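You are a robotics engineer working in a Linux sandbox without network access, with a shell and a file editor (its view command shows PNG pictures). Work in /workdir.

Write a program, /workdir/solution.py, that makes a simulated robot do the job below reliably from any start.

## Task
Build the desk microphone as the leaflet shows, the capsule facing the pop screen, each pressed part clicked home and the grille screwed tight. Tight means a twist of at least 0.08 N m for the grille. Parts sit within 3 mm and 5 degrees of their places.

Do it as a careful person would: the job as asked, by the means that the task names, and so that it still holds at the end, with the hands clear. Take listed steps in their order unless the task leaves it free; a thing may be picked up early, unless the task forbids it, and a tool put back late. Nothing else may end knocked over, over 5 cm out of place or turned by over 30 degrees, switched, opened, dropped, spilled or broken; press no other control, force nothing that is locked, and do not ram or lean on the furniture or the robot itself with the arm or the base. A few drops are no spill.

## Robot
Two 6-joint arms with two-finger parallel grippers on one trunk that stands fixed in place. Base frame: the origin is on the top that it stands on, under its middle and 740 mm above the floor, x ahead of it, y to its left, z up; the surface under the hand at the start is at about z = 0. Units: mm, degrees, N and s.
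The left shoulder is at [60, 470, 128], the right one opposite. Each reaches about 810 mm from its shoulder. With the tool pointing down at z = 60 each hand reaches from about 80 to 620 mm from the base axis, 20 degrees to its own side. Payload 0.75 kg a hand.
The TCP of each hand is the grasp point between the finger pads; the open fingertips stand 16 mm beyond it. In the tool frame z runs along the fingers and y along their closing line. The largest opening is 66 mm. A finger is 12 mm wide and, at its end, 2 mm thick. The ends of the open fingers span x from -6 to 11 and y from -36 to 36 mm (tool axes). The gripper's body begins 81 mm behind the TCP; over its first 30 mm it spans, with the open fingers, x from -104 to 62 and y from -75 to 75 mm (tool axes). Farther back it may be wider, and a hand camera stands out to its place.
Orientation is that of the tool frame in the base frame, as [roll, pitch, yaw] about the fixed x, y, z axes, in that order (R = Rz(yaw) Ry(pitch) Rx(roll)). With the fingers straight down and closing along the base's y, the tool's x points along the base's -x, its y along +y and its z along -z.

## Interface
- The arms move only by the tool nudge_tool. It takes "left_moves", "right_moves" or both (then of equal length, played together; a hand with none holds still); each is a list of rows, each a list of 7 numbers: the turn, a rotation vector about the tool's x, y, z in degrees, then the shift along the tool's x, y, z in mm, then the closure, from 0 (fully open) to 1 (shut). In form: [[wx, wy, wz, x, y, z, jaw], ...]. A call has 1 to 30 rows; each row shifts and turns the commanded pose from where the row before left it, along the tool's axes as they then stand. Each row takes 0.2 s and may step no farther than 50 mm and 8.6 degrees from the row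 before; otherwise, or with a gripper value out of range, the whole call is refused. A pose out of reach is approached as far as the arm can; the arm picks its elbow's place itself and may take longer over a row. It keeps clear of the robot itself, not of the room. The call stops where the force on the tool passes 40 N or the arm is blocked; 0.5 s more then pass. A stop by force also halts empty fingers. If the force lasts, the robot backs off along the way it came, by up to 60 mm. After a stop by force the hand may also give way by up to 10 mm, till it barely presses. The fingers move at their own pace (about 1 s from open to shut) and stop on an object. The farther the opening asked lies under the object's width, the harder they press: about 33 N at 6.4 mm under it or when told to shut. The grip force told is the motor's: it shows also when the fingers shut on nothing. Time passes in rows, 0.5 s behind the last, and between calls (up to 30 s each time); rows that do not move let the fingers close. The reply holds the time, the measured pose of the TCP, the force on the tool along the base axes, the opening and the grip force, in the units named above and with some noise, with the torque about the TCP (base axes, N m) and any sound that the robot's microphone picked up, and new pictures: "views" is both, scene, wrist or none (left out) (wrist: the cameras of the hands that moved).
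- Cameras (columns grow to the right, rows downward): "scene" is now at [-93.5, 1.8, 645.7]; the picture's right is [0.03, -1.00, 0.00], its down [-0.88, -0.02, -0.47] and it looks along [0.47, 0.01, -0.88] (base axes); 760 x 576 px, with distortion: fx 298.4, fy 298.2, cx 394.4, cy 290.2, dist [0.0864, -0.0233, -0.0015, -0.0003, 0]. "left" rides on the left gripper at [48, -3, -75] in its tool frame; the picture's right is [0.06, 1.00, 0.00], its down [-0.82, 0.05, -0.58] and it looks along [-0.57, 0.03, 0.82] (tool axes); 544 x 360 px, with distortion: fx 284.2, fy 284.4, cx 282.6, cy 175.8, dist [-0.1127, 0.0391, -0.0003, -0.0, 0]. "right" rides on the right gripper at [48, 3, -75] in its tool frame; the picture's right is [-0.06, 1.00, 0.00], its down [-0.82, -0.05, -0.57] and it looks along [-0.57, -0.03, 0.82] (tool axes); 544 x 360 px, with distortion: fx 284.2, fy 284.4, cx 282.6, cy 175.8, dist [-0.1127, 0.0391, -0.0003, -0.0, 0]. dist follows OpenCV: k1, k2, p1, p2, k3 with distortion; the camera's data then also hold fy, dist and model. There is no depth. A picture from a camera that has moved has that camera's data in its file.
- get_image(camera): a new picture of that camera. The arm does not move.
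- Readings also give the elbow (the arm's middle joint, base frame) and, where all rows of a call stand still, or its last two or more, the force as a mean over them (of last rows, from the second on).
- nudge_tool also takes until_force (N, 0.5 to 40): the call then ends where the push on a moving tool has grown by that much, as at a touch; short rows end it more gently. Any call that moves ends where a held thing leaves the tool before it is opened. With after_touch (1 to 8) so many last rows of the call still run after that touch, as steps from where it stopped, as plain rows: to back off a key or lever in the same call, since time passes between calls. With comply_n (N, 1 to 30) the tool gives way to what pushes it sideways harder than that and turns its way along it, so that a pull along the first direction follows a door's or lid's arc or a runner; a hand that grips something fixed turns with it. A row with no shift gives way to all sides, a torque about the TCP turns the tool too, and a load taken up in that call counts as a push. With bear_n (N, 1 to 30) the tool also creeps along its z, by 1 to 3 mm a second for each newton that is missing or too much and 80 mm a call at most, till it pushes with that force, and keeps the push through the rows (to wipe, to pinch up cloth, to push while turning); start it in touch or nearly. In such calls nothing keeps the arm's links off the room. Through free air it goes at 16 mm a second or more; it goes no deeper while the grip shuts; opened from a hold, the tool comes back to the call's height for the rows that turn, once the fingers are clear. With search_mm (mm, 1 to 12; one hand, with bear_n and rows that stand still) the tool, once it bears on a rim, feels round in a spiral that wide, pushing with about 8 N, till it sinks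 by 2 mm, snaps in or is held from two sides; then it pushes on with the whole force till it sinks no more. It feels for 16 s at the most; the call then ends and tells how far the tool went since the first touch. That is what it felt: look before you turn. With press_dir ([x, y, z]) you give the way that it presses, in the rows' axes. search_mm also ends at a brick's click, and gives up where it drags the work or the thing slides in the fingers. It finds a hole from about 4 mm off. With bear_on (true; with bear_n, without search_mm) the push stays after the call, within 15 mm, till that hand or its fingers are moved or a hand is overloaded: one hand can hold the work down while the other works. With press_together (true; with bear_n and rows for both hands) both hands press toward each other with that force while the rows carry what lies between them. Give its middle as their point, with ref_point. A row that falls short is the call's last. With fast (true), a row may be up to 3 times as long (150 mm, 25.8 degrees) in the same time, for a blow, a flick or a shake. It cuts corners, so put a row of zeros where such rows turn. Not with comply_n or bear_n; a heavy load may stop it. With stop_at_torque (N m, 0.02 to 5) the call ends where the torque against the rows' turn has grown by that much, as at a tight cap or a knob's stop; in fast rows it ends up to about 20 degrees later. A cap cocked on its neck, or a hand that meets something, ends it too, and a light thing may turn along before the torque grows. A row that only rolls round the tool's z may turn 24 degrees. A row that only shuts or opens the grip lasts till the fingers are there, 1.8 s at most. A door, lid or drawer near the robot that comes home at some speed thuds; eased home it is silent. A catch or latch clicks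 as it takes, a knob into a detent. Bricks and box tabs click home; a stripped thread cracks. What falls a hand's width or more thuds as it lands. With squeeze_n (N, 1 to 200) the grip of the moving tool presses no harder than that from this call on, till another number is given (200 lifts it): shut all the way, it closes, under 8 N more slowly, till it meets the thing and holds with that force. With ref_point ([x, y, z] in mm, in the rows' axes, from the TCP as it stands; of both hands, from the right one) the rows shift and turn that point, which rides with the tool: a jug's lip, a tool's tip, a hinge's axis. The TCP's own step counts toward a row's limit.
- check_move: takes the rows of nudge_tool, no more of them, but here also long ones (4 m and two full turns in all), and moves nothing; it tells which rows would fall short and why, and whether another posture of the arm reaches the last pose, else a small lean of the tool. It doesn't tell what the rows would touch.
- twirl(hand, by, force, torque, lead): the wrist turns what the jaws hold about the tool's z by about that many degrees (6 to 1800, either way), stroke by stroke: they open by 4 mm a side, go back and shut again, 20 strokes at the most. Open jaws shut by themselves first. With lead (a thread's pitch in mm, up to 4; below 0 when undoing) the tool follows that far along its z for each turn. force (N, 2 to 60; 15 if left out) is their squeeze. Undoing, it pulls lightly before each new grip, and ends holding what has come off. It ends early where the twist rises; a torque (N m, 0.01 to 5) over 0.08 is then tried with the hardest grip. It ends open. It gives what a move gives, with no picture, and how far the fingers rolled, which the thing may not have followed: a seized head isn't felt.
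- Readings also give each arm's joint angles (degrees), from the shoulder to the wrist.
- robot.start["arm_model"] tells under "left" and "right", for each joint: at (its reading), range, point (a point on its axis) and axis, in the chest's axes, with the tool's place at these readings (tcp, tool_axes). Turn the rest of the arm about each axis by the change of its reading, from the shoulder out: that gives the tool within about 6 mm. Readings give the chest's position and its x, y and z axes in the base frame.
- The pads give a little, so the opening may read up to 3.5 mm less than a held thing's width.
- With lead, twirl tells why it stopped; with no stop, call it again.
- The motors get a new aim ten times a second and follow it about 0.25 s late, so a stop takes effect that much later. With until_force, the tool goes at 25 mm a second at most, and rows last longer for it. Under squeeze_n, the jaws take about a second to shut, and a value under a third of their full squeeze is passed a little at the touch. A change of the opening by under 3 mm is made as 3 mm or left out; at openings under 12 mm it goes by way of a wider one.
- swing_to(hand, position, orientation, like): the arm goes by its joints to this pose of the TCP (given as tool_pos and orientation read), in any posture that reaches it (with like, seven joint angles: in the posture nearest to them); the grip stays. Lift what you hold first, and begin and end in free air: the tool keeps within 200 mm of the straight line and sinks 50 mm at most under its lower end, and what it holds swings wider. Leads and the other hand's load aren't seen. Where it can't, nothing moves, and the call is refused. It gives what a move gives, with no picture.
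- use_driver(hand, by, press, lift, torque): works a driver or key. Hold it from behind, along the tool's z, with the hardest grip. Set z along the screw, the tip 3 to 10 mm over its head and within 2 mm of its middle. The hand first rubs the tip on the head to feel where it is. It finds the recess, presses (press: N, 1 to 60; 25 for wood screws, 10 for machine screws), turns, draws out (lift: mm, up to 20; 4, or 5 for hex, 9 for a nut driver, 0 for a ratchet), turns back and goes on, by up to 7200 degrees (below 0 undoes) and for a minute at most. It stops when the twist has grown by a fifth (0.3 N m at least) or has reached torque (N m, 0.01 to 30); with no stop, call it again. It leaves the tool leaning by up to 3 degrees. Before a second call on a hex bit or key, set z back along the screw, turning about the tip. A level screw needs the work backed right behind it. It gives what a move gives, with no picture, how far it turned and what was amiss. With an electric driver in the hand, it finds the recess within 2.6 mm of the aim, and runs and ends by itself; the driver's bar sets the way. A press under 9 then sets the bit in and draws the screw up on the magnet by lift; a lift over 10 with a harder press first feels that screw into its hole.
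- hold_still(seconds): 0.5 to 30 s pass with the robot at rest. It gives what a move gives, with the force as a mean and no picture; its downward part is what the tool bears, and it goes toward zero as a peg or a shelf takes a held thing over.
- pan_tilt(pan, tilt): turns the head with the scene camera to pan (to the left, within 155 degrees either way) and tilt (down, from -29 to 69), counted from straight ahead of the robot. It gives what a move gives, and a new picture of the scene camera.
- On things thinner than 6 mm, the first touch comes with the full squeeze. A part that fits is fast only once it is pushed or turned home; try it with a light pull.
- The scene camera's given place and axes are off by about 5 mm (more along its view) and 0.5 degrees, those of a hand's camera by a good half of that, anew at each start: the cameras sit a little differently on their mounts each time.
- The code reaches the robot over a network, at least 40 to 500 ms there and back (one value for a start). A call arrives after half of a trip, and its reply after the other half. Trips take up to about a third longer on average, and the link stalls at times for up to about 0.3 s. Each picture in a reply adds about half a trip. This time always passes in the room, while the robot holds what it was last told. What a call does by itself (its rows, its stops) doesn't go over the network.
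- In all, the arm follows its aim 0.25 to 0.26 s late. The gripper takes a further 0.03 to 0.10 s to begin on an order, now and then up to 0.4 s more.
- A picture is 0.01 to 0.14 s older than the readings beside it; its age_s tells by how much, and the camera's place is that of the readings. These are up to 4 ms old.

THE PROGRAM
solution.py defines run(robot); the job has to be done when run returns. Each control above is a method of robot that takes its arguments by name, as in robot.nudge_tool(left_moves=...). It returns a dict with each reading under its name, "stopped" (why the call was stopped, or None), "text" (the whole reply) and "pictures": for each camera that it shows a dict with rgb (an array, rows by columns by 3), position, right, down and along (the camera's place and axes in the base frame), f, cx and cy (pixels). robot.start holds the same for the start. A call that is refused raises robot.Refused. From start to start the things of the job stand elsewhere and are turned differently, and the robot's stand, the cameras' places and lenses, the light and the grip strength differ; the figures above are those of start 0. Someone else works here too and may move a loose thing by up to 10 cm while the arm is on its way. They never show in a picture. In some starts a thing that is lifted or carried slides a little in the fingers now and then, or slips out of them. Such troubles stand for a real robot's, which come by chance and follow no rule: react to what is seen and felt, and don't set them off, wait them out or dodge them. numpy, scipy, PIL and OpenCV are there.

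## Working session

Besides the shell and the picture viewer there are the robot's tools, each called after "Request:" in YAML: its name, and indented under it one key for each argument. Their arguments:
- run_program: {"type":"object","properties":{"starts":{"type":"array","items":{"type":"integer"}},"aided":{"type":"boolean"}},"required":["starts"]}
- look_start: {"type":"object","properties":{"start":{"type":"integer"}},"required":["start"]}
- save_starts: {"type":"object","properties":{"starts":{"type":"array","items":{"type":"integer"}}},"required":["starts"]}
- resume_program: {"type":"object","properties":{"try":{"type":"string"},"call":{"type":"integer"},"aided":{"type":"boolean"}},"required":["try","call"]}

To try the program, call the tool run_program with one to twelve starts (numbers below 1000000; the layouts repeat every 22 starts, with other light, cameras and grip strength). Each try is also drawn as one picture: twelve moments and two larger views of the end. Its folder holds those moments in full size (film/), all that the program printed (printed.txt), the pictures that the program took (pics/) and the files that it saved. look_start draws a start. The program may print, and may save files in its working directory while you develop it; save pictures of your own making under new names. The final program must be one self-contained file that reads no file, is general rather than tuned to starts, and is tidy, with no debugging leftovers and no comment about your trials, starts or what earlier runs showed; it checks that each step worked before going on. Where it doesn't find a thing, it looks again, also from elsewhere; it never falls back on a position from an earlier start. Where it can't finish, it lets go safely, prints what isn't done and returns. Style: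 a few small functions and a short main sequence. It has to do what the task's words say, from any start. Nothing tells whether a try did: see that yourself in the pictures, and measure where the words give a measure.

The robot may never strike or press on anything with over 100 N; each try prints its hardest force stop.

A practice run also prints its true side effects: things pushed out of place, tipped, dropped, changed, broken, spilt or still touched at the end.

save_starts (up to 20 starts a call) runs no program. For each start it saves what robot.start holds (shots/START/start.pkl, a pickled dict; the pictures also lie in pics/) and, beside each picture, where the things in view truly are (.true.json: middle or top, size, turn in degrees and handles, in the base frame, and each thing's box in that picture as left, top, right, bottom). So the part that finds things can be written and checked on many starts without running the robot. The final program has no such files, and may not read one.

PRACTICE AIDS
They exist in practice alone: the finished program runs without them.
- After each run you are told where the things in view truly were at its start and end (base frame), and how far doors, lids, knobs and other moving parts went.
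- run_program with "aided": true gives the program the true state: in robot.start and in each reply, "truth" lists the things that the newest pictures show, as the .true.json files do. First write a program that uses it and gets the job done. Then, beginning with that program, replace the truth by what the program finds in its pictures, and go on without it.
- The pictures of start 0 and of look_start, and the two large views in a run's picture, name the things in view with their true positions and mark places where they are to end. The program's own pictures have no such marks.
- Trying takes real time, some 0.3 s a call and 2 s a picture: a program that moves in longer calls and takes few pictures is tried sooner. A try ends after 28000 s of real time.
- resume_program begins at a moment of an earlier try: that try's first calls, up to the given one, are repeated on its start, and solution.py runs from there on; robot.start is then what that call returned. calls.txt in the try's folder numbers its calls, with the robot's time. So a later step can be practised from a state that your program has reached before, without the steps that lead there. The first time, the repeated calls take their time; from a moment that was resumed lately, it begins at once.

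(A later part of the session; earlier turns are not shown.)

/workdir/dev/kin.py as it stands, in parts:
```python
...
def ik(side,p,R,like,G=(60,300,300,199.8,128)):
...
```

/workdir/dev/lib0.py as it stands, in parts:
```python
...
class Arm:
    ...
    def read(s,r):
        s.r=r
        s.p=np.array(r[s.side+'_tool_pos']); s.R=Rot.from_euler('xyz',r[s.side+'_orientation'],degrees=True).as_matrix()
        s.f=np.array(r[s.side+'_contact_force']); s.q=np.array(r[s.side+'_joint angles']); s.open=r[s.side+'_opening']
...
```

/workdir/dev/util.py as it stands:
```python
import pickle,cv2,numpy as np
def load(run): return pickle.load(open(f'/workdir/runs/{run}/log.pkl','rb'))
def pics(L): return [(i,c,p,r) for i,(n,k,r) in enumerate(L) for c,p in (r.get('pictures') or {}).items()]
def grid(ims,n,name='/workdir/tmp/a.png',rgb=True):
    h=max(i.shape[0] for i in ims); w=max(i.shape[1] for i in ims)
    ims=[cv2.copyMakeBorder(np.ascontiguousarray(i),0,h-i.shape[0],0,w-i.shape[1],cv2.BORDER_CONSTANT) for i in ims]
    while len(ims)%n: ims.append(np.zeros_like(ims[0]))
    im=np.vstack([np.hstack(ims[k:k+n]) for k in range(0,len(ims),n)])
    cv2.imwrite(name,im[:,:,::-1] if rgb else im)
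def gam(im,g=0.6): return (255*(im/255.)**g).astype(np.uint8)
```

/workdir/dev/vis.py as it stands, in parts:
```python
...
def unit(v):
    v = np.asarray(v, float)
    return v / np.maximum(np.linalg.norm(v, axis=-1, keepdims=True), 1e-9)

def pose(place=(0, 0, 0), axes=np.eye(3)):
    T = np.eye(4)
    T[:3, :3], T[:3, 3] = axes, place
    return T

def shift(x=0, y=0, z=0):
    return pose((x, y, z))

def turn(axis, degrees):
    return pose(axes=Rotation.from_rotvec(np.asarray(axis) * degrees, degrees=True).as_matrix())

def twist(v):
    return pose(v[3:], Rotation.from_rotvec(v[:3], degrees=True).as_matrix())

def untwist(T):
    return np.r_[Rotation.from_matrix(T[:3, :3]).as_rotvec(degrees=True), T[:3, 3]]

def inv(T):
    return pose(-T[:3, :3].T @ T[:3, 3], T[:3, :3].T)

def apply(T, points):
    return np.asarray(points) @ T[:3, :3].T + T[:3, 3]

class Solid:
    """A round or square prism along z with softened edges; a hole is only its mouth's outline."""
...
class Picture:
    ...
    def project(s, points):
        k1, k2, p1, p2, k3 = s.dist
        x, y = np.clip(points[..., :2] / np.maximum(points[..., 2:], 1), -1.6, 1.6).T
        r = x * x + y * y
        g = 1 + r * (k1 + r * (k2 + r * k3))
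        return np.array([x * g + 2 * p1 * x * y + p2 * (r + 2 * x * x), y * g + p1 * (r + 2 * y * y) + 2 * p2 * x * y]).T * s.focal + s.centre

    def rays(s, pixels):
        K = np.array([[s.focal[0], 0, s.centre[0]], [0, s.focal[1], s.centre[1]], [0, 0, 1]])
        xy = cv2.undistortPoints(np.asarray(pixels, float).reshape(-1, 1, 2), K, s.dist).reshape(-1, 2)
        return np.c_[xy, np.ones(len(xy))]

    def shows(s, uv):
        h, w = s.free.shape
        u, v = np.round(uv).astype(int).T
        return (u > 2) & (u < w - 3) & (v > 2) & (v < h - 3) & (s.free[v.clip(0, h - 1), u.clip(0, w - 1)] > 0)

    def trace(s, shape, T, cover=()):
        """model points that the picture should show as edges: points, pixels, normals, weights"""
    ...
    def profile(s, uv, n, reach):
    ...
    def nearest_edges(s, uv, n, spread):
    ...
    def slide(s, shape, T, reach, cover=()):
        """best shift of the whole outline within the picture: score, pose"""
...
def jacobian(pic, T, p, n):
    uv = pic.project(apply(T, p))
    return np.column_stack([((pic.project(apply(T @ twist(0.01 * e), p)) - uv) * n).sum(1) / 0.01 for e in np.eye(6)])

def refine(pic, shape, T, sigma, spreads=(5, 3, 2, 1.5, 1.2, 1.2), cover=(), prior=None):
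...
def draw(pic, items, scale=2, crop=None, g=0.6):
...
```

View /workdir/tmp/a.png

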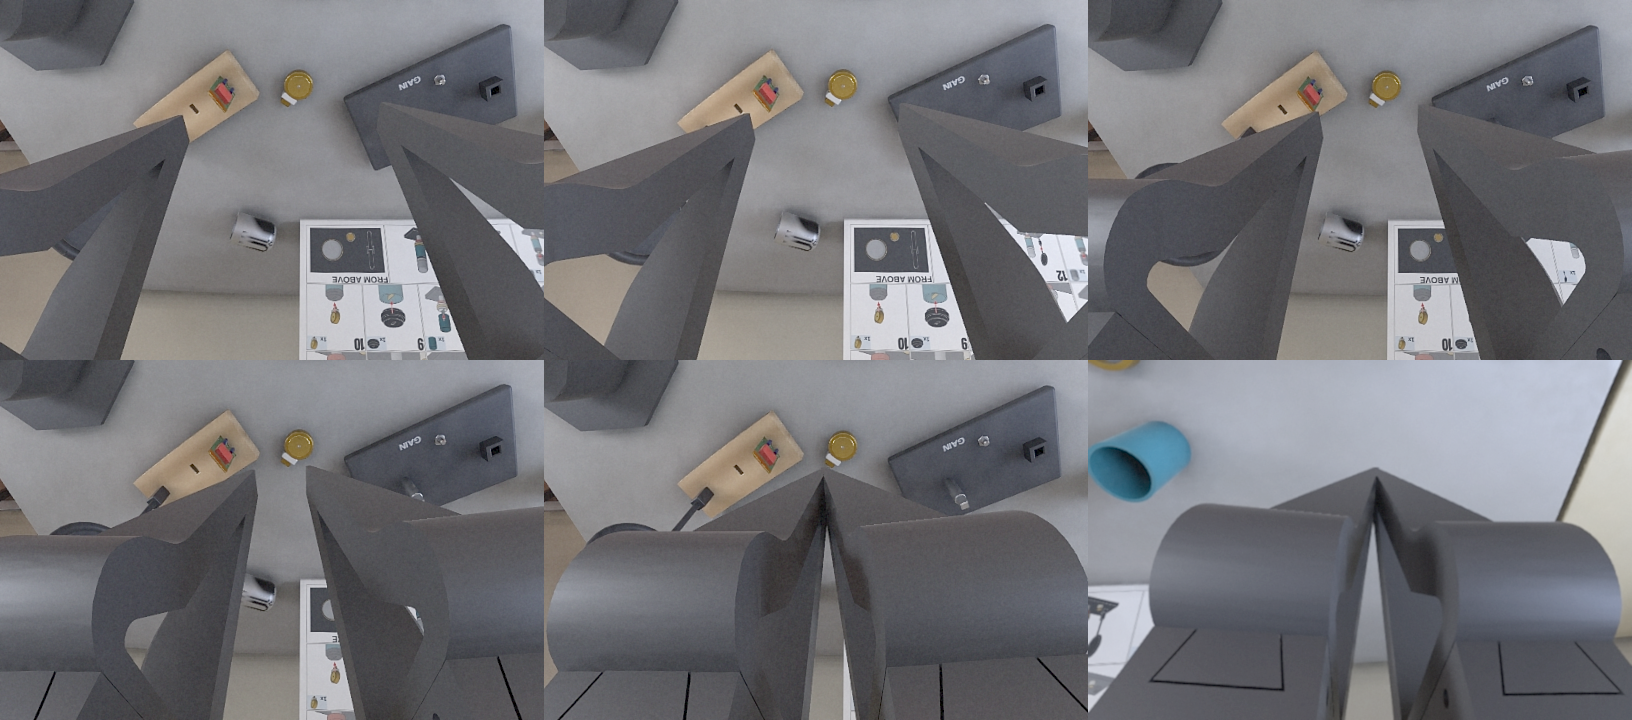

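```bash
cd /workdir; cat > tmp/g1.py <<'E'
import sys; sys.path.insert(0,'dev')
from util import *
from vis import *
from scipy.optimize import least_squares
def tool(r,s): return pose(r[s+'_tool_pos'],Rotation.from_euler('xyz',r[s+'_orientation'],degrees=True).as_matrix())
P=pics(load('008_start2'))[3:]
M={}
for i,c,p,r in P: M.setdefault(c,[]).append(untwist(inv(tool(r,c))@Picture(p).read))
for c in M: print(c,np.mean(M[c],0),np.std(M[c],0)); M[c]=twist(np.mean(M[c],0))
def segs(d,op):
    ax,bx,ay,ty,cx,cy,dx,dy=d
    out=[]
    for s in (1,-1):
        f=lambda x,y,z: np.array([x,s*(y+op/2),z])
        out+=[(f(dx,dy,-25),f(ax,ty,16),16),(f(ax,ay,16),f(bx,ay,16),6),(f(bx,ay,16),f(cx,cy,-45),16)]
    p=np.concatenate([a+np.outer(np.linspace(.08,.92,n),b-a) for a,b,n in out]); t=np.concatenate([np.tile(unit(b-a),(n,1)) for a,b,n in out])
    return p,t
def uvn(pic,T,d,op):
    p,t=segs(d,op); uv=pic.project(apply(T,p)); n=unit(pic.project(apply(T,p+.1*t))-uv)[:,::-1]*[1,-1]; return uv,n
pic=Picture(P[1][2]); c=P[1][1]; print(c)
cam=M['right']
for px in ((181,115),(189,141),(380,102),(377,129),(0,173),(120,360),(544,136),(468,360)):
    ray=cam[:3,:3]@pic.rays([px])[0]; o=cam[:3,3]
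    print(px,o+ray*(16-o[2])/ray[2],o+ray*(-25-o[2])/ray[2],o+ray*(-45-o[2])/ray[2])
d0=np.array([6,-5,0,2,-22,3,18,17.])
V=[(c,Picture(p),r[c+'_opening']) for i,c,p,r in P if r[c+'_opening']>10]
x=np.r_[d0,np.zeros(12)]
def T_(x,c): return inv(M[c]@twist(x[8:14] if c=='left' else x[14:20]))
for spread in (14,10,8,6,4,3,2,1.5,1.5):
    O=[]
    for c,pic,op in V:
        uv,n=uvn(pic,T_(x,c),x[:8],op); off,st=pic.nearest_edges(uv,n,spread); O.append((uv+off[:,None]*n,n,st*pic.shows(uv)))
    def f(x): return np.concatenate([((uvn(pic,T_(x,c),x[:8],op)[0]-o[0])*o[1]).sum(1)*o[2] for (c,pic,op),o in zip(V,O)]+[x[8:]/np.tile([.3,.3,.3,3,3,3],2)*.5])
    o=least_squares(f,x,loss='cauchy',f_scale=spread/3); x=o.x
print(x,np.median(np.abs(o.fun)))
ims=[]
for c,pic,op in V[:2]+V[-2:]:
    im=cv2.resize(gam(pic.rgb),None,fx=1.5,fy=1.5)
    for a in uvn(pic,T_(x,c),x[:8],op)[0]: cv2.circle(im,tuple(np.round((a+.5)*1.5-.5).astype(int)),1,(0,255,0),-1)
    ims.append(im)
grid(ims,2)
E
python3 tmp/g1.py
```

```text
right [-26.9  -28.55  90.16  48.57   3.77 -73.25] [0.02 0.04 0.02 0.1  0.21 0.04]
left [-28.07 -26.48  83.6   47.05  -3.39 -75.1 ] [0.02 0.03 0.04 0.1  0.08 0.02]
left
(181, 115) [ 13.08 -32.88  16.  ] [ 29.38 -16.05 -25.  ] [ 37.34  -7.83 -45.  ]
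(189, 141) [  3.05 -32.51  16.  ] [ 23.96 -15.84 -25.  ] [ 34.16  -7.71 -45.  ]
(380, 102) [13.71 33.92 16.  ] [ 29.72  20.07 -25.  ] [ 37.53  13.31 -45.  ]
(377, 129) [ 3.84 34.1  16.  ] [ 24.39  20.17 -25.  ] [ 34.41  13.37 -45.  ]
(0, 173) [  -5.85 -116.56   16.  ] [ 19.15 -61.28 -25.  ] [ 31.34 -34.32 -45.  ]
(120, 360) [-187.87 -141.77   16.  ] [-79.25 -74.91 -25.  ] [-26.27 -42.3  -45.  ]
(544, 136) [-1.75 98.92 16.  ] [ 21.36  55.21 -25.  ] [ 32.64  33.89 -45.  ]
(468, 360) [-206.47  140.19   16.  ] [-89.31  77.52 -25.  ] [-32.16  46.95 -45.  ]
[ 12.24   2.47  -0.02   2.08 -19.69   6.11  20.44  19.72   0.09   0.33  -0.09  -0.76  -0.28  -2.23  -0.1   -0.24   0.38  -0.32   0.81   0.75] 0.09210396056270512
```

View /workdir/tmp/a.png

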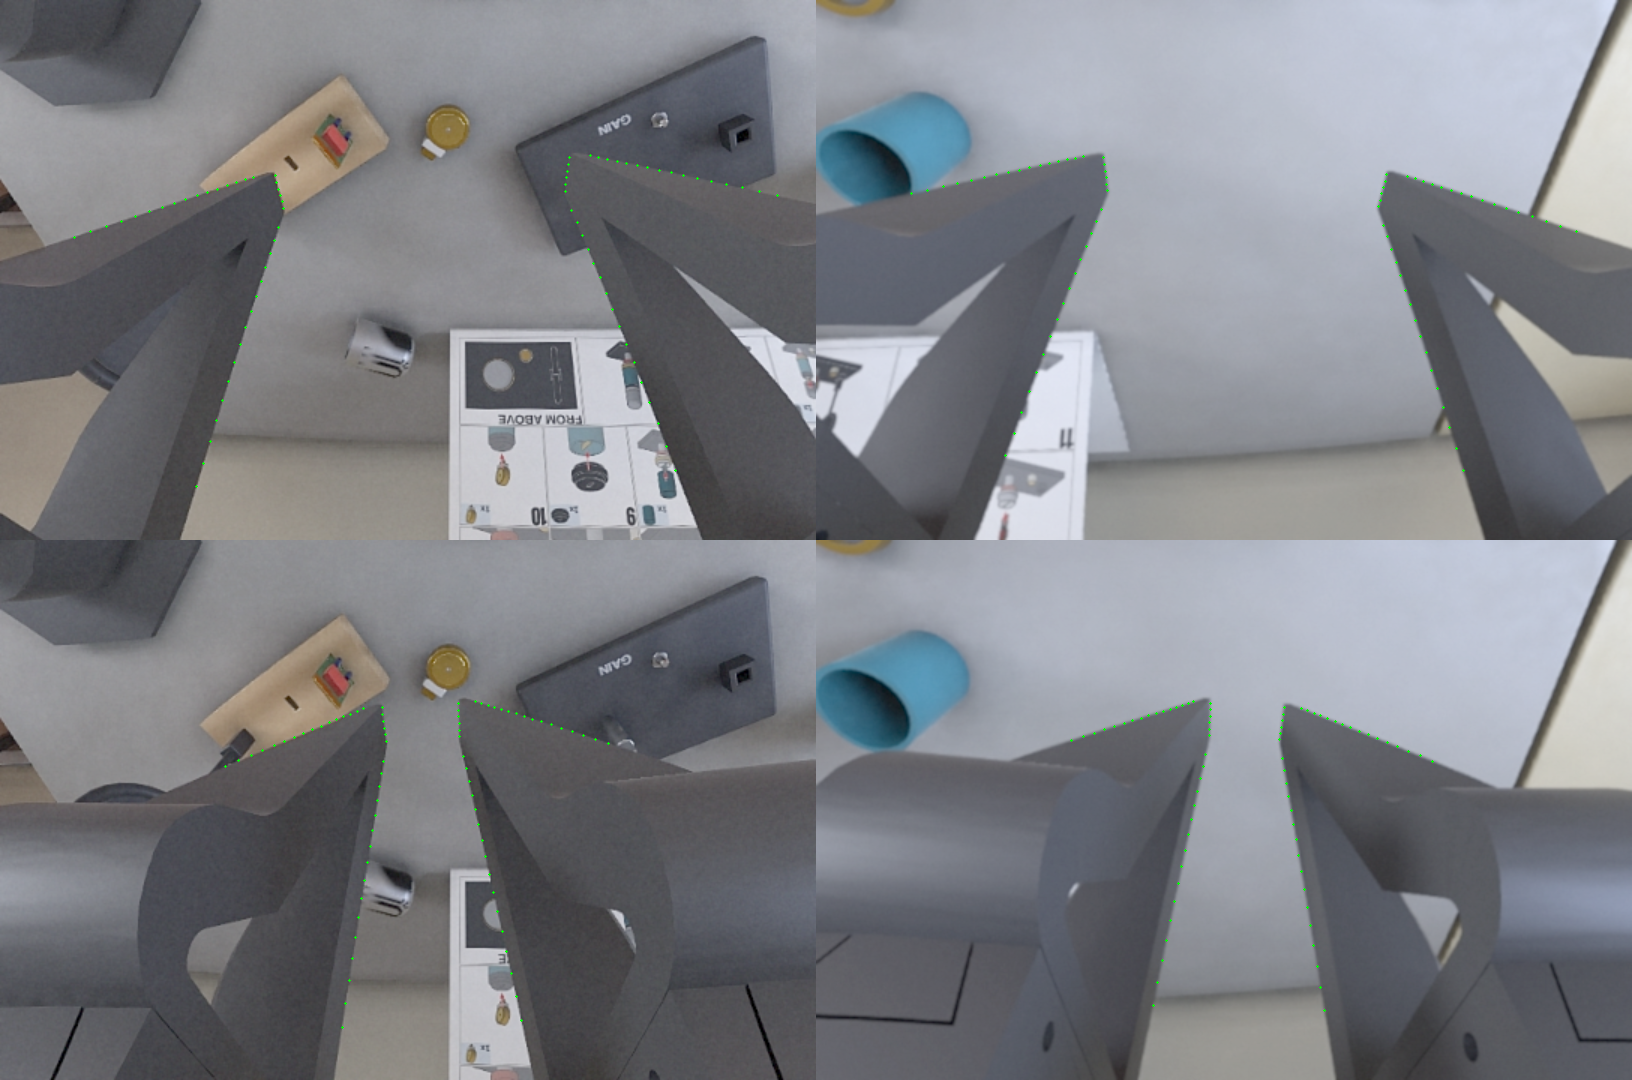

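```bash
cd /workdir; cat >> dev/vis.py <<'E'

class Wire:
    """Straight edges that always show."""
    mark = True
    def __init__(s, lines):
        s.p = np.concatenate([a + np.outer(np.linspace(.08, .92, n), b - a) for a, b, n in lines])
        s.t = np.concatenate([np.tile(unit(b - a), (n, 1)) for a, b, n in lines])
    def outline(s, eye):
        return s.p, s.t, np.ones(len(s.p))
    def hides(s, points, eye, grow=0):
        return np.zeros(len(points), bool)

FINGER = np.array([[20.4, 19.7, -25], [12.2, 2.1, 16], [12.2, 0, 16], [2.5, 0, 16], [-19.7, 6.1, -45]])

def finger_corners(opening):
    return [(FINGER + [0, opening / 2, 0]) * [1, s, 1] for s in (1, -1)]

def finger_edges(opening):
    return [Wire([(c[i], c[j], n) for c in finger_corners(opening) for i, j, n in ((0, 1, 16), (2, 3, 8), (3, 4, 16))])]
E
cat > tmp/g2.py <<'E'
import sys; sys.path.insert(0,'dev')
from util import *
from vis import *
M={'right':twist(np.array([-26.9,-28.55,90.16,48.57,3.77,-73.25])),'left':twist(np.array([-28.07,-26.48,83.6,47.05,-3.39,-75.1]))}
for c in M:
  out=[]
  for i in range(40):
    d=pickle.load(open(f'shots/{i}/start.pkl','rb')); pic=Picture(d['pictures'][c]); sh=finger_edges(66)
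    res=[]
    T0=inv(M[c])
    for dx,dy,dz in [(a,b,cc) for a in (-3,0,3) for b in (-3,0,3) for cc in (-3,0,3)][::2]:
        T,q,H=refine(pic,sh,T0@shift(dx,dy,dz),[.4,.4,.4,4,4,4],(8,5,3,2,1.5),prior=T0); res.append((q,T))
    q,T=max(res,key=lambda a:a[0]); C=inv(T)
    out.append(np.r_[Rotation.from_matrix(C[:3,:3]@M[c][:3,:3].T).as_rotvec(degrees=True),C[:3,3],q])
  out=np.array(out); print(c,out[:8],'\n',out.mean(0),out.std(0),out.min(0),out.max(0))
E
python3 tmp/g2.py
```

```text
right [[  0.04   0.08   0.19  52.75   2.97 -75.26   0.89]
 [  0.14   0.05  -0.04  50.35   0.37 -71.38   0.94]
 [ -0.08  -0.08   0.31  47.45   3.12 -73.06   0.9 ]
 [  0.05  -0.01  -0.22  50.11   1.65 -74.97   0.92]
 [ -0.1    0.13   0.11  47.43   2.77 -75.7    0.94]
 [ -0.01   0.16  -0.12  49.65   2.4  -68.26   0.87]
 [ -0.11  -0.06   0.08  48.87   4.26 -71.28   0.94]
 [ -0.08   0.07   0.11  53.89   3.29 -74.22   0.91]] 
 [  0.03   0.05   0.08  51.03   3.15 -74.85   0.89] [0.09 0.07 0.12 2.08 1.42 2.76 0.04] [ -0.2   -0.1   -0.22  47.43   0.37 -81.48   0.8 ] [  0.23   0.18   0.35  55.17   6.95 -68.26   0.95]
left [[ -0.1    0.02  -0.18  50.31   0.79 -71.04   0.83]
 [ -0.12  -0.09   0.06  48.59  -2.71 -77.23   0.92]
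 [ -0.1    0.01  -0.11  48.62  -3.92 -76.79   0.9 ]
 [ -0.16   0.08   0.01  50.01  -3.92 -71.7    0.92]
 [ -0.07   0.08  -0.01  53.92   0.03 -80.31   0.9 ]
 [ -0.09   0.01  -0.1   51.41  -1.3  -76.44   0.93]
 [  0.06   0.04  -0.11  52.07  -2.42 -76.57   0.92]
 [ -0.04   0.18   0.09  48.67  -0.98 -72.41   0.91]] 
 [ -0.11   0.03  -0.02  51.18  -2.42 -75.64   0.88] [0.11 0.08 0.14 2.6  1.58 3.54 0.08] [ -0.36  -0.15  -0.31  45.04  -5.14 -81.67   0.47] [  0.12   0.22   0.24  56.4    0.79 -67.02   0.95]
```

```bash
cd /workdir; python3 - <<'E'
s=open('dev/vis.py').read()
s=s.replace("FINGER = np.array([[20.4, 19.7, -25], [12.2, 2.1, 16], [12.2, 0, 16], [2.5, 0, 16], [-19.7, 6.1, -45]])","FINGER = np.array([[17.4, 19.7, -25], [9.2, 2.1, 16], [9.2, 0, 16], [-0.5, 0, 16], [-22.7, 6.1, -45]])")
s+='''
def mask_fingers(pic, mount, opening):
    for c, side in zip(finger_corners(opening), (2000, -2000)):
        uv = pic.project(apply(inv(mount), c))
        k = uv[1] + (uv[0] - uv[1]) * min(1.6, 30 / (uv[0, 1] - uv[1, 1]) if opening < 40 else 1.6)
        far = uv[3] + 1.6 * (uv[4] - uv[3])
        poly = np.round([k, *uv[1:4], far, [side, 900], [side, k[1]]]).astype(np.int32)
        cv2.fillPoly(pic.free, [poly], 0)
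        cv2.polylines(pic.free, [poly], True, 0, 7)

def find_mount(pic, T0, opening):
    sh = finger_edges(opening)
    res = [refine(pic, sh, inv(T0) @ shift(dx, dy, dz), [.3, .3, .3, 4, 4, 4], (8, 5, 3, 2, 1.5), prior=inv(T0))
           for dx, dy, dz in [(a, b, c) for a in (-4, 0, 4) for b in (-3, 0, 3) for c in (-4, 0, 4)][::2]]
    T, q, H = max(res, key=lambda a: a[1])
    return inv(T), q
MOUNT={'right':twist(np.array([-26.9,-28.55,90.16,48,3,-75])),'left':twist(np.array([-28.07,-26.48,83.6,48,-3,-75]))}
def tool(r,s): return pose(r[s+'_tool_pos'],Rotation.from_euler('xyz',r[s+'_orientation'],degrees=True).as_matrix())
'''
open('dev/vis.py','w').write(s)
E
cat > tmp/f2.py <<'E'
import sys; sys.path.insert(0,'dev'); sys.path.insert(0,'tmp')
from util import *
from vis import *
def foot(d):
    h,px,py,gx,gy,sx,sy,sh,ph,pd,sq,top,nd,nh,gd,gh,so,sm,bv=d
    return [Solid((180,110),0,h,bevel=bv,crease=0,n=[50,30,3]),Solid(pd,h,ph,(px,py),weight=.5,base=0,n=[5,5,12]),Solid((sq,sq),ph,top,(px,py),base=0,n=[4,4,4]),
      Solid(nd,h,h+nh,(gx,gy),weight=.5,n=[4,4,3]),Solid(gd,h+nh,gh,(gx,gy),weight=.5,base=0,n=[3,3,3]),Solid((so,so),h,sh,(sx,sy),weight=.7,base=.3,n=[6,6,4]),Solid((sm,sm),sh,sh,(sx,sy),mark=True,n=[4,4,3])]
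d=np.array([14,35,0,-10,-30,-60,0,30,59,12,8.5,74,11,2,4.5,25,18,9.5,2])
V=[]
for run,F in (('007_start2',shift(223,-43,0)@turn(Z,-64)),('007_start11',shift(174,-52,0)@turn(Z,-84)),('007_start13',shift(172,7,0)@turn(Z,-29))):
  L=load(run); mt={c:find_mount(Picture(L[0][2]['pictures'][c]),MOUNT[c],66)[0] for c in MOUNT}
  for i,c,p,r in pics(L)[3:]:
    if c=='scene': continue
    pic=Picture(p); mask_fingers(pic,mt[c],66); sh=foot(d)[:1]
    best=None; T0=inv(tool(r,c)@mt[c])@F
    for a,dz in ((-4,0),(0,0),(4,0),(0,8),(0,-8)):
        sc,T1=pic.slide(sh,shift(0,0,dz)@T0@turn(Z,a),45)
        T2,q,H=refine(pic,sh,T1,[3,3,5,20,20,10],(8,5,3,2,1.5,1.2))
        if best is None or q>best[0]: best=(q,T2,np.sqrt(np.diag(np.linalg.inv(H))))
    pic._maps=None
    V.append([run,c,pic,r,F,best[1],best[0],mt[c],best[2]])
good=[v for v in V if v[6]>.75 and v[8][:2].max()<.8]; print(len(good))
sh=foot(d)
for name,idx,rng in (('post',[1,2],[(x,y,0) for x in np.arange(-8,8.1,.5) for y in (-1,0,1)]),('gain',[3,4],[(x,y,0) for x in np.arange(-4,4.1,.5) for y in np.arange(-3,3.1,.5)]),('sock',[5,6],[(x,0,z) for x in np.arange(-3,3.1,.5) for z in np.arange(-3,3.1,.5)])):
    S=[]
    for o in rng:
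        s=0
        for v in good:
            p,uv,n,w,_=v[2].trace([sh[k] for k in idx],v[5]@shift(*o))
            if len(p): s+=(np.tanh(v[2].profile(uv,n,0)[1][:,1]/.4)*w).sum()/w.sum()
        S.append(s)
    print(name,[(tuple(np.array(rng[k])),round(S[k],1)) for k in np.argsort(S)[::-1][:3]])
pickle.dump(V,open('tmp/V.pkl','wb'))
grid([draw(v[2],[(foot(d),v[5])],2,(80,0,400,230)) for v in good[::len(good)//4][:4]],2)
E
time python3 tmp/f2.py
```

```text
11
post [((np.float64(0.5), np.float64(0.0), np.float64(0.0)), np.float64(6.4)), ((np.float64(0.0), np.float64(0.0), np.float64(0.0)), np.float64(6.3)), ((np.float64(0.0), np.float64(-1.0), np.float64(0.0)), np.float64(5.9))]
gain [((np.float64(-2.5), np.float64(-2.5), np.float64(0.0)), np.float64(9.9)), ((np.float64(-2.5), np.float64(-2.0), np.float64(0.0)), np.float64(9.9)), ((np.float64(-2.0), np.float64(-2.5), np.float64(0.0)), np.float64(9.9))]
sock [((np.float64(-0.5), np.float64(0.0), np.float64(-1.0)), np.float64(8.5)), ((np.float64(0.0), np.float64(0.0), np.float64(0.5)), np.float64(8.5)), ((np.float64(-0.5), np.float64(0.0), np.float64(-0.5)), np.float64(8.5))]
real	0m21.648s
user	0m19.329s
sys	0m2.069s
```

View /workdir/tmp/a.png

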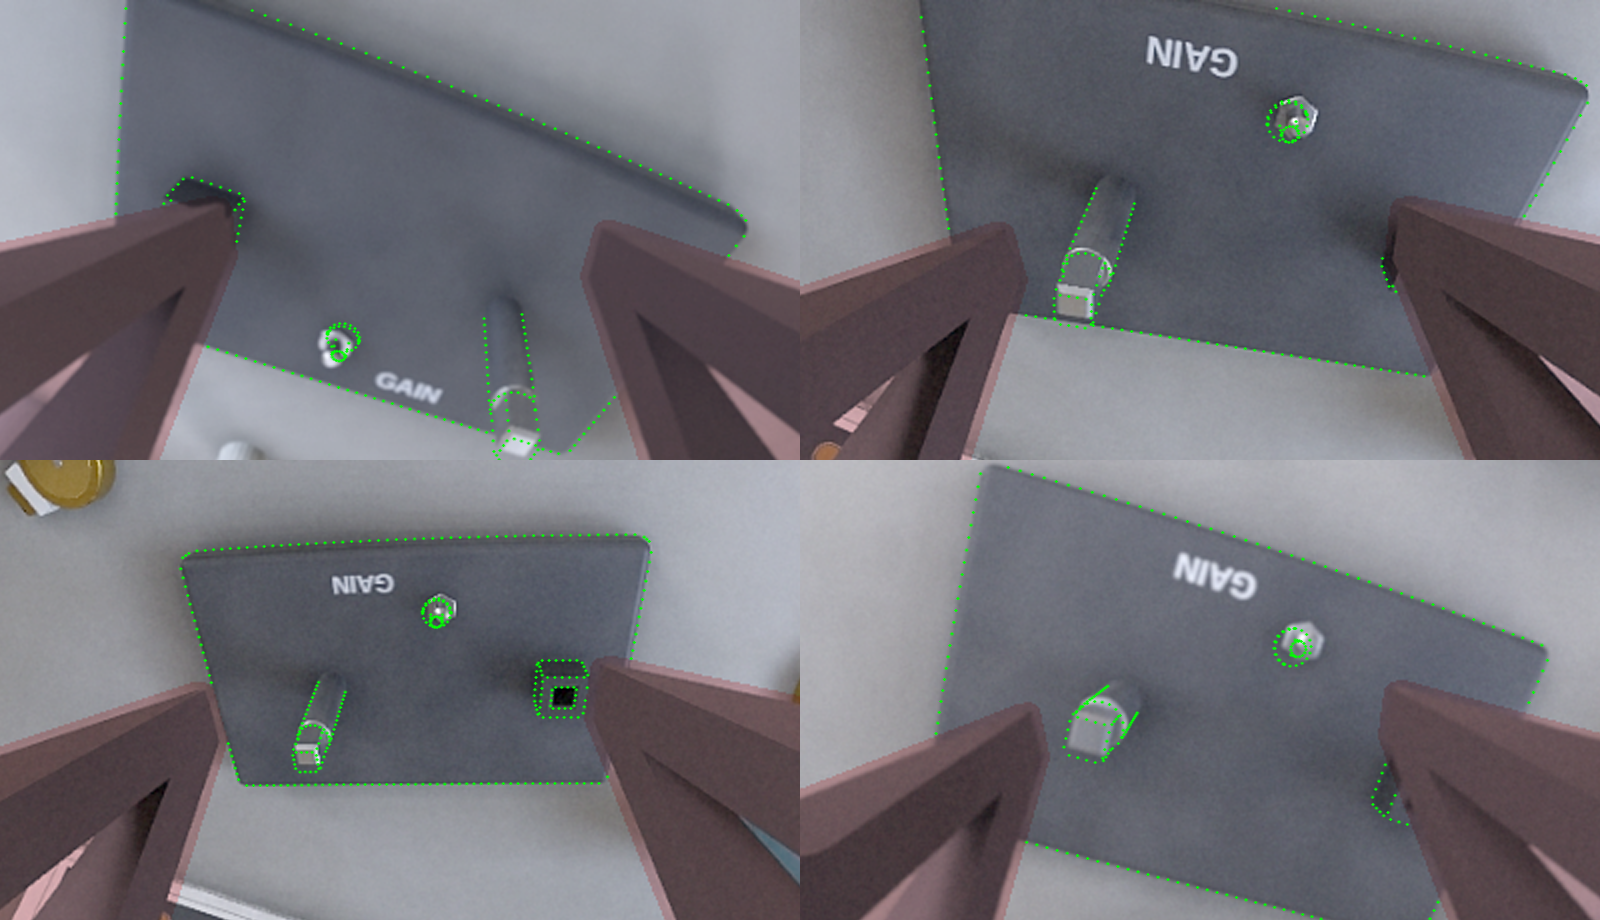

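```bash
cd /workdir; cat > tmp/f3.py <<'E'
import sys; sys.path.insert(0,'dev'); sys.path.insert(0,'tmp')
from util import *
from vis import *
def foot(d):
    h,px,py,gx,gy,sx,sy,sh,ph,pd,sq,top,nd,nh,gd,gh,so,sm,bv=d
    return [Solid((180,110),0,h,bevel=bv,crease=0,n=[50,30,3]),Solid(pd,h,ph,(px,py),weight=.5,base=0,n=[5,5,12]),Solid((sq,sq),ph,top,(px,py),base=0,n=[4,4,4]),
      Solid(nd,h,h+nh,(gx,gy),weight=.5,n=[4,4,3]),Solid(gd,h+nh,gh,(gx,gy),weight=.5,base=0,n=[3,3,3]),Solid((so,so),h,sh,(sx,sy),weight=.7,base=.3,n=[6,6,4]),Solid((sm,sm),sh,sh,(sx,sy),mark=True,n=[4,4,3])]
d=np.array([14,35,0,-12,-32,-60,0,30,58,12,8.5,73,11,2,4.5,25,18,9.5,2])
V=pickle.load(open('tmp/V.pkl','rb'))
for it in range(7):
    A=np.eye(len(d))*.3; b=np.zeros(len(d))
    for v in V:
        pic=v[2]; sh=foot(d)
        T,q,H=refine(pic,sh,v[5],[5,5,5,20,20,20],(4,3,2,1.5,1.2) if it in(0,3) else (1.5,1.2)); v[5]=T; v[6]=q; v[8]=np.sqrt(np.diag(np.linalg.inv(H)))
        if q<.5: continue
        p,uv,n,w0,keep=pic.trace(sh,T); off,st=pic.nearest_edges(uv,n,1.5); w=w0*st/(1+(off/1.5)**2)**2
        J=jacobian(pic,T,p,n)
        D=np.column_stack([((pic.project(apply(T,outline(foot(d+.01*e),inv(T)[:3,3])[0][keep]))-uv)*n).sum(1)/.01 for e in np.eye(len(d))]).clip(-10,10)
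        Hi=np.linalg.inv(J.T*w@J+np.eye(6)*.01); D=D-J@Hi@(J.T*w@D)
        A+=D.T*w@D; b+=D.T*w@off
    d=d+1.5*np.linalg.solve(A,b); print(d,np.mean([v[6] for v in V]))
print(np.array([v[6] for v in V]))
pickle.dump(V,open('tmp/V2.pkl','wb'))
grid([draw(v[2],[(foot(d),v[5])],3,(140,20,270,170)) for v in V[17:32:4]],2)
E
time python3 tmp/f3.py
```

```text
[ 16.31  35.13  -0.15 -12.   -32.22 -60.1   -0.18  31.02  58.37  12.09   8.35  72.58  10.92   1.2    4.85  25.69  18.28   8.77   4.24] 0.600037866923743
[ 16.62  35.12  -0.2  -11.99 -32.3  -60.01  -0.21  30.99  57.97  12.16   8.33  71.98  11.     1.17   5.26  25.63  18.32   8.44   4.75] 0.6345538473671458
[ 16.44  35.12  -0.19 -11.99 -32.29 -60.01  -0.22  30.64  57.15  12.2    8.45  70.95  11.03   1.2    5.57  25.47  18.29   8.25   4.85] 0.6512372383484996
[ 16.31  35.1   -0.18 -12.03 -32.26 -60.03  -0.21  30.45  56.8   12.2    8.51  70.57  11.03   1.24   5.76  25.44  18.28   8.2    4.96] 0.6710482371812171
[ 16.34  35.1   -0.18 -12.03 -32.26 -60.03  -0.2   30.48  56.85  12.2    8.52  70.62  11.02   1.25   5.83  25.49  18.28   8.2    4.93] 0.6736907245506311
[ 16.28  35.08  -0.14 -12.05 -32.24 -60.05  -0.18  30.41  56.74  12.2    8.52  70.52  11.02   1.25   5.86  25.43  18.28   8.2    4.92] 0.6747414689944291
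[ 16.29  35.07  -0.15 -12.06 -32.24 -60.05  -0.19  30.41  56.76  12.19   8.52  70.53  11.02   1.25   5.87  25.44  18.28   8.2    4.93] 0.6764741218013167
[0.66 0.66 0.67 0.72 0.68 0.68 0.66 0.68 0.67 0.67 0.55 0.7  0.7  0.69 0.69 0.66 0.76 0.74 0.7  0.84 0.61 0.73 0.65 0.74 0.76 0.72 0.67 0.73 0.73 0.78 0.8  0.7  0.7  0.73 0.72 0.74 0.73 0.7  0.77
 0.76 0.77 0.3  0.49 0.32 0.69 0.77 0.75 0.76 0.72 0.7  0.72 0.67 0.67 0.75 0.61 0.71 0.69 0.64 0.73 0.71 0.7  0.68 0.71 0.66 0.65 0.76 0.71 0.71 0.64 0.71 0.61 0.58 0.78 0.76 0.68 0.75 0.64 0.7
 0.74 0.64 0.62 0.63 0.69 0.62 0.46 0.68 0.43 0.6  0.63 0.45 0.62 0.73 0.55 0.69 0.68 0.62]
real	1m12.638s
user	1m11.048s
sys	0m0.657s
```

View /workdir/tmp/a.png

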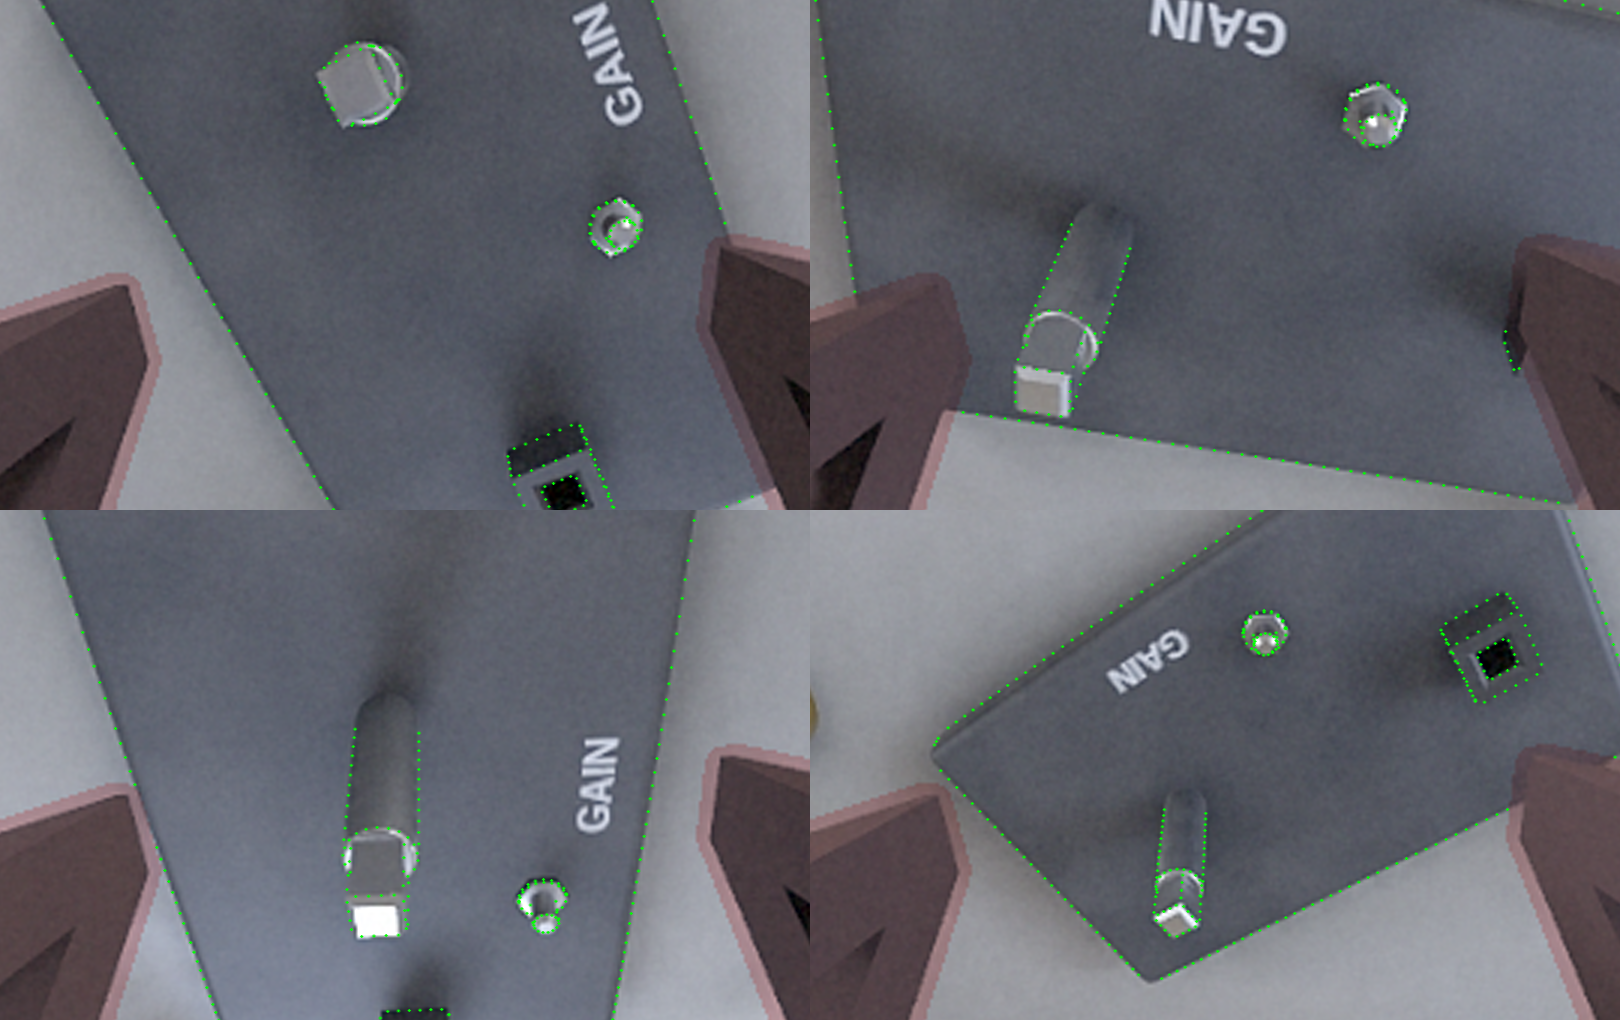

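```bash
cd /workdir; cat > tmp/e1.py <<'E'
import sys; sys.path.insert(0,'dev'); sys.path.insert(0,'tmp')
from util import *
from vis import *
from kin import *
from scipy.optimize import least_squares
V=pickle.load(open('tmp/V2.pkl','rb'))
G=(59.6,300,300,199.8,128)
D=[]
for v in V:
    run,c,pic,r,F,T,q,mt,sd=v
    if q<.58 or (run.endswith('13') and c=='right'): continue
    given=twist(np.array([-26.9,-28.55,90.16,48.57,3.77,-73.25])) if c=='right' else twist(np.array([-28.07,-26.48,83.6,47.05,-3.39,-75.1]))
    Tr=tool(r,c); qr=ik(c,Tr[:3,3],Tr[:3,:3],np.delete(r[c+'_joint angles'],2),G)
    sh=None
    Tt=F@shift(0,0,3.5)@inv(T)@inv(mt); qt=ik(c,Tt[:3,3],Tt[:3,:3],qr,G)
    D.append((run,c,qr,F,T@shift(0,0,-3.5),mt,sd))
    if run[-2:] in('t2',): print(run,c,np.round(qr),'dq',qt-qr,'dp',Tt[:3,3]-Tr[:3,3],'dR',untwist(inv(Tr)@Tt)[:3],sd[:3])
pickle.dump(D,open('tmp/D.pkl','wb'))
E
python3 tmp/e1.py
```

```text
007_start2 left [ 84.  26.  65. -12.  86.  64.] dq [ 0.83  0.85 -0.77 -3.62  1.63 -3.06] dp [ 4.94  2.17 -0.49] dR [-3.   -2.46  4.11] [0.42 0.37 0.26]
007_start2 left [ 63.  23.  73.  10.  79. -64.] dq [ 0.77  1.02 -1.29 -3.15  1.94 -2.66] dp [ 2.69  3.3  -3.77] dR [0.35 3.49 4.03] [0.41 0.46 0.26]
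007_start2 left [ 74.  47.  27.  -8. 111. -50.] dq [ 0.84  4.15 -7.46 -3.73  5.   -3.89] dp [ 2.51  1.28 -0.41] dR [-0.75  3.55  2.69] [0.42 0.4  0.22]
007_start2 left [83. 33. 54. -7. 94. 75.] dq [ 0.84  0.99 -0.97 -3.71  1.66 -3.01] dp [ 4.94  2.26 -1.7 ] dR [-2.51 -3.14  3.53] [0.43 0.36 0.27]
007_start2 left [ 66.  32.  64.   3.  83. -50.] dq [ 0.85  0.82 -1.06 -3.28  1.68 -2.69] dp [ 2.77  3.19 -2.02] dR [-0.89  3.46  3.91] [0.35 0.35 0.26]
007_start2 left [ 70.  45.  41.  10. 102.  59.] dq [ 0.74  1.41 -2.13 -3.45  2.24 -2.71] dp [ 4.28  3.23 -3.37] dR [-3.24 -2.1   2.75] [0.3  0.3  0.21]
007_start2 left [ 83.  34.  59. -15.  86.  87.] dq [ 0.77  1.   -1.01 -3.55  1.75 -3.1 ] dp [ 4.72  1.95 -0.21] dR [-1.79 -3.41  4.04] [0.31 0.28 0.23]
007_start2 left [ 60.  23.  71.   9.  82. -69.] dq [ 0.62  0.59 -0.46 -2.86  1.19 -2.79] dp [ 2.73  4.29 -3.96] dR [0.36 3.12 3.74] [0.45 0.45 0.34]
007_start2 left [ 59.   7.  95.  15.  64. -53.] dq [ 0.69  0.61 -0.56 -3.09  1.32 -2.88] dp [ 1.93  4.11 -4.58] dR [-0.32  3.04  4.84] [0.49 0.4  0.28]
007_start2 left [ 69.  27.  65.   4.  82. -39.] dq [ 0.8   0.75 -1.03 -3.27  1.8  -2.72] dp [ 3.11  3.56 -1.9 ] dR [-1.44  3.23  3.9 ] [0.36 0.37 0.23]
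007_start2 left [74. 35. 54. -0. 92. 36.] dq [ 0.9   1.15 -1.53 -3.64  1.99 -2.68] dp [ 3.93  2.53 -1.91] dR [-3.9  -0.78  3.4 ] [0.37 0.36 0.26]
007_start2 left [74. 36. 56.  0. 88. 36.] dq [ 0.81  1.22 -1.67 -3.59  2.11 -2.74] dp [ 4.62  2.63 -1.99] dR [-3.89 -0.74  3.56] [0.33 0.33 0.26]
007_start2 left [ 74.  50.  32.  -4. 110. -16.] dq [ 0.89  2.33 -3.88 -3.72  3.18 -3.07] dp [ 3.02  1.74 -0.37] dR [-2.99  2.53  2.41] [0.3  0.28 0.16]
007_start2 left [ 65.  38.  57.   9.  85. -70.] dq [ 0.83  0.94 -1.28 -3.29  1.87 -2.56] dp [ 2.32  3.69 -3.3 ] dR [0.46 3.65 3.66] [0.31 0.3  0.22]
007_start2 left [ 61.  35.  57.  11.  88. -94.] dq [ 0.78  1.17 -1.67 -3.06  2.17 -2.6 ] dp [ 2.11  3.41 -3.55] dR [2.08 2.9  3.47] [0.36 0.34 0.25]
007_start2 right [ 71.  26.  75.  -4.  85. -17.] dq [-0.04  0.58 -1.29 -1.24  1.86 -1.28] dp [ 4.15 -2.3   2.6 ] dR [ 0.83  1.47 -1.25] [0.29 0.32 0.21]
007_start2 right [ 70.  26.  75.  -2.  86. -23.] dq [-0.1   0.7  -1.27 -1.22  1.8  -1.32] dp [ 4.48 -2.42  1.41] dR [ 0.61  1.62 -1.26] [0.29 0.29 0.2 ]
007_start2 right [ 65.   1. 108.   6.  57. -18.] dq [-0.17  0.54 -1.04 -1.13  1.79 -1.51] dp [ 3.46 -2.47  0.48] dR [ 0.51  1.52 -1.99] [0.28 0.21 0.22]
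007_start2 right [ 67.  31.  63.   4. 101.  24.] dq [-0.02  0.69 -1.36 -1.52  1.7  -1.33] dp [ 4.8  -2.58  1.7 ] dR [ 1.78  0.36 -1.03] [0.33 0.3  0.18]
007_start2 right [77. 17. 81. -7. 82. 69.] dq [-0.28  0.19 -1.04 -1.09  1.75 -1.81] dp [ 5.42 -3.1   4.39] dR [ 1.28 -0.67 -1.56] [0.34 0.3  0.26]
007_start2 right [74. 14. 95. -5. 67. 38.] dq [-0.14  0.41 -0.8  -1.44  1.43 -1.32] dp [ 5.39 -2.49  1.17] dR [ 1.72  0.01 -1.7 ] [0.27 0.23 0.24]
007_start2 right [ 74. -13. 125.  -6.  47.  -0.] dq [-0.63  0.38 -0.35 -0.57  0.73 -2.22] dp [ 5.01 -2.13 -0.89] dR [ 0.63  0.84 -2.03] [0.34 0.25 0.25]
007_start2 right [ 65.  14.  78.  -4.  89. -50.] dq [-0.08  0.27 -0.56 -1.16  1.16 -1.28] dp [ 3.5  -3.46  1.37] dR [ 0.07  1.45 -1.17] [0.43 0.37 0.19]
007_start2 right [78. 13. 85. -4. 81. 53.] dq [-0.29  0.48 -0.8  -1.49  1.46 -1.67] dp [ 6.82 -2.97  0.95] dR [ 1.83 -0.45 -1.56] [0.35 0.33 0.23]
007_start2 right [ 59.   9. 104.  13.  59. -62.] dq [-0.15  0.58 -0.93 -0.92  1.73 -1.57] dp [ 1.99 -2.72 -0.47] dR [-0.86  1.31 -1.94] [0.26 0.2  0.16]
007_start2 right [ 63.   6. 102.   4.  67. -23.] dq [-0.22  0.57 -0.95 -1.06  1.61 -1.7 ] dp [ 3.93 -2.86  0.43] dR [ 0.41  1.51 -1.91] [0.27 0.21 0.2 ]
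007_start2 right [68. 11. 94. -0. 75. -3.] dq [-0.2   0.35 -0.78 -1.18  1.38 -1.68] dp [ 4.63 -2.98  1.58] dR [ 1.07  1.03 -1.77] [0.28 0.22 0.2 ]
007_start2 right [ 60.   2. 100.   5.  72. -40.] dq [-0.07  0.63 -0.77 -1.1   1.32 -1.29] dp [ 3.07 -2.63 -0.72] dR [ 0.02  1.57 -1.56] [0.36 0.27 0.18]
007_start2 right [80. 13. 83. -6. 81. 85.] dq [-0.28  0.33 -0.62 -1.5   1.36 -1.54] dp [ 6.9  -3.26  1.33] dR [ 1.25 -1.39 -1.43] [0.37 0.31 0.24]
007_start2 right [ 70.  19.  73.  -4.  92. -39.] dq [-0.    0.56 -1.1  -1.25  1.53 -1.1 ] dp [ 3.78 -2.26  1.83] dR [ 0.32  1.57 -1.  ] [0.38 0.38 0.21]
007_start2 right [ 62.  13.  88.   3.  78. -61.] dq [ 0.    0.51 -1.   -1.23  1.7  -1.26] dp [ 3.03 -3.11  1.22] dR [-0.51  1.63 -1.51] [0.33 0.28 0.17]
```

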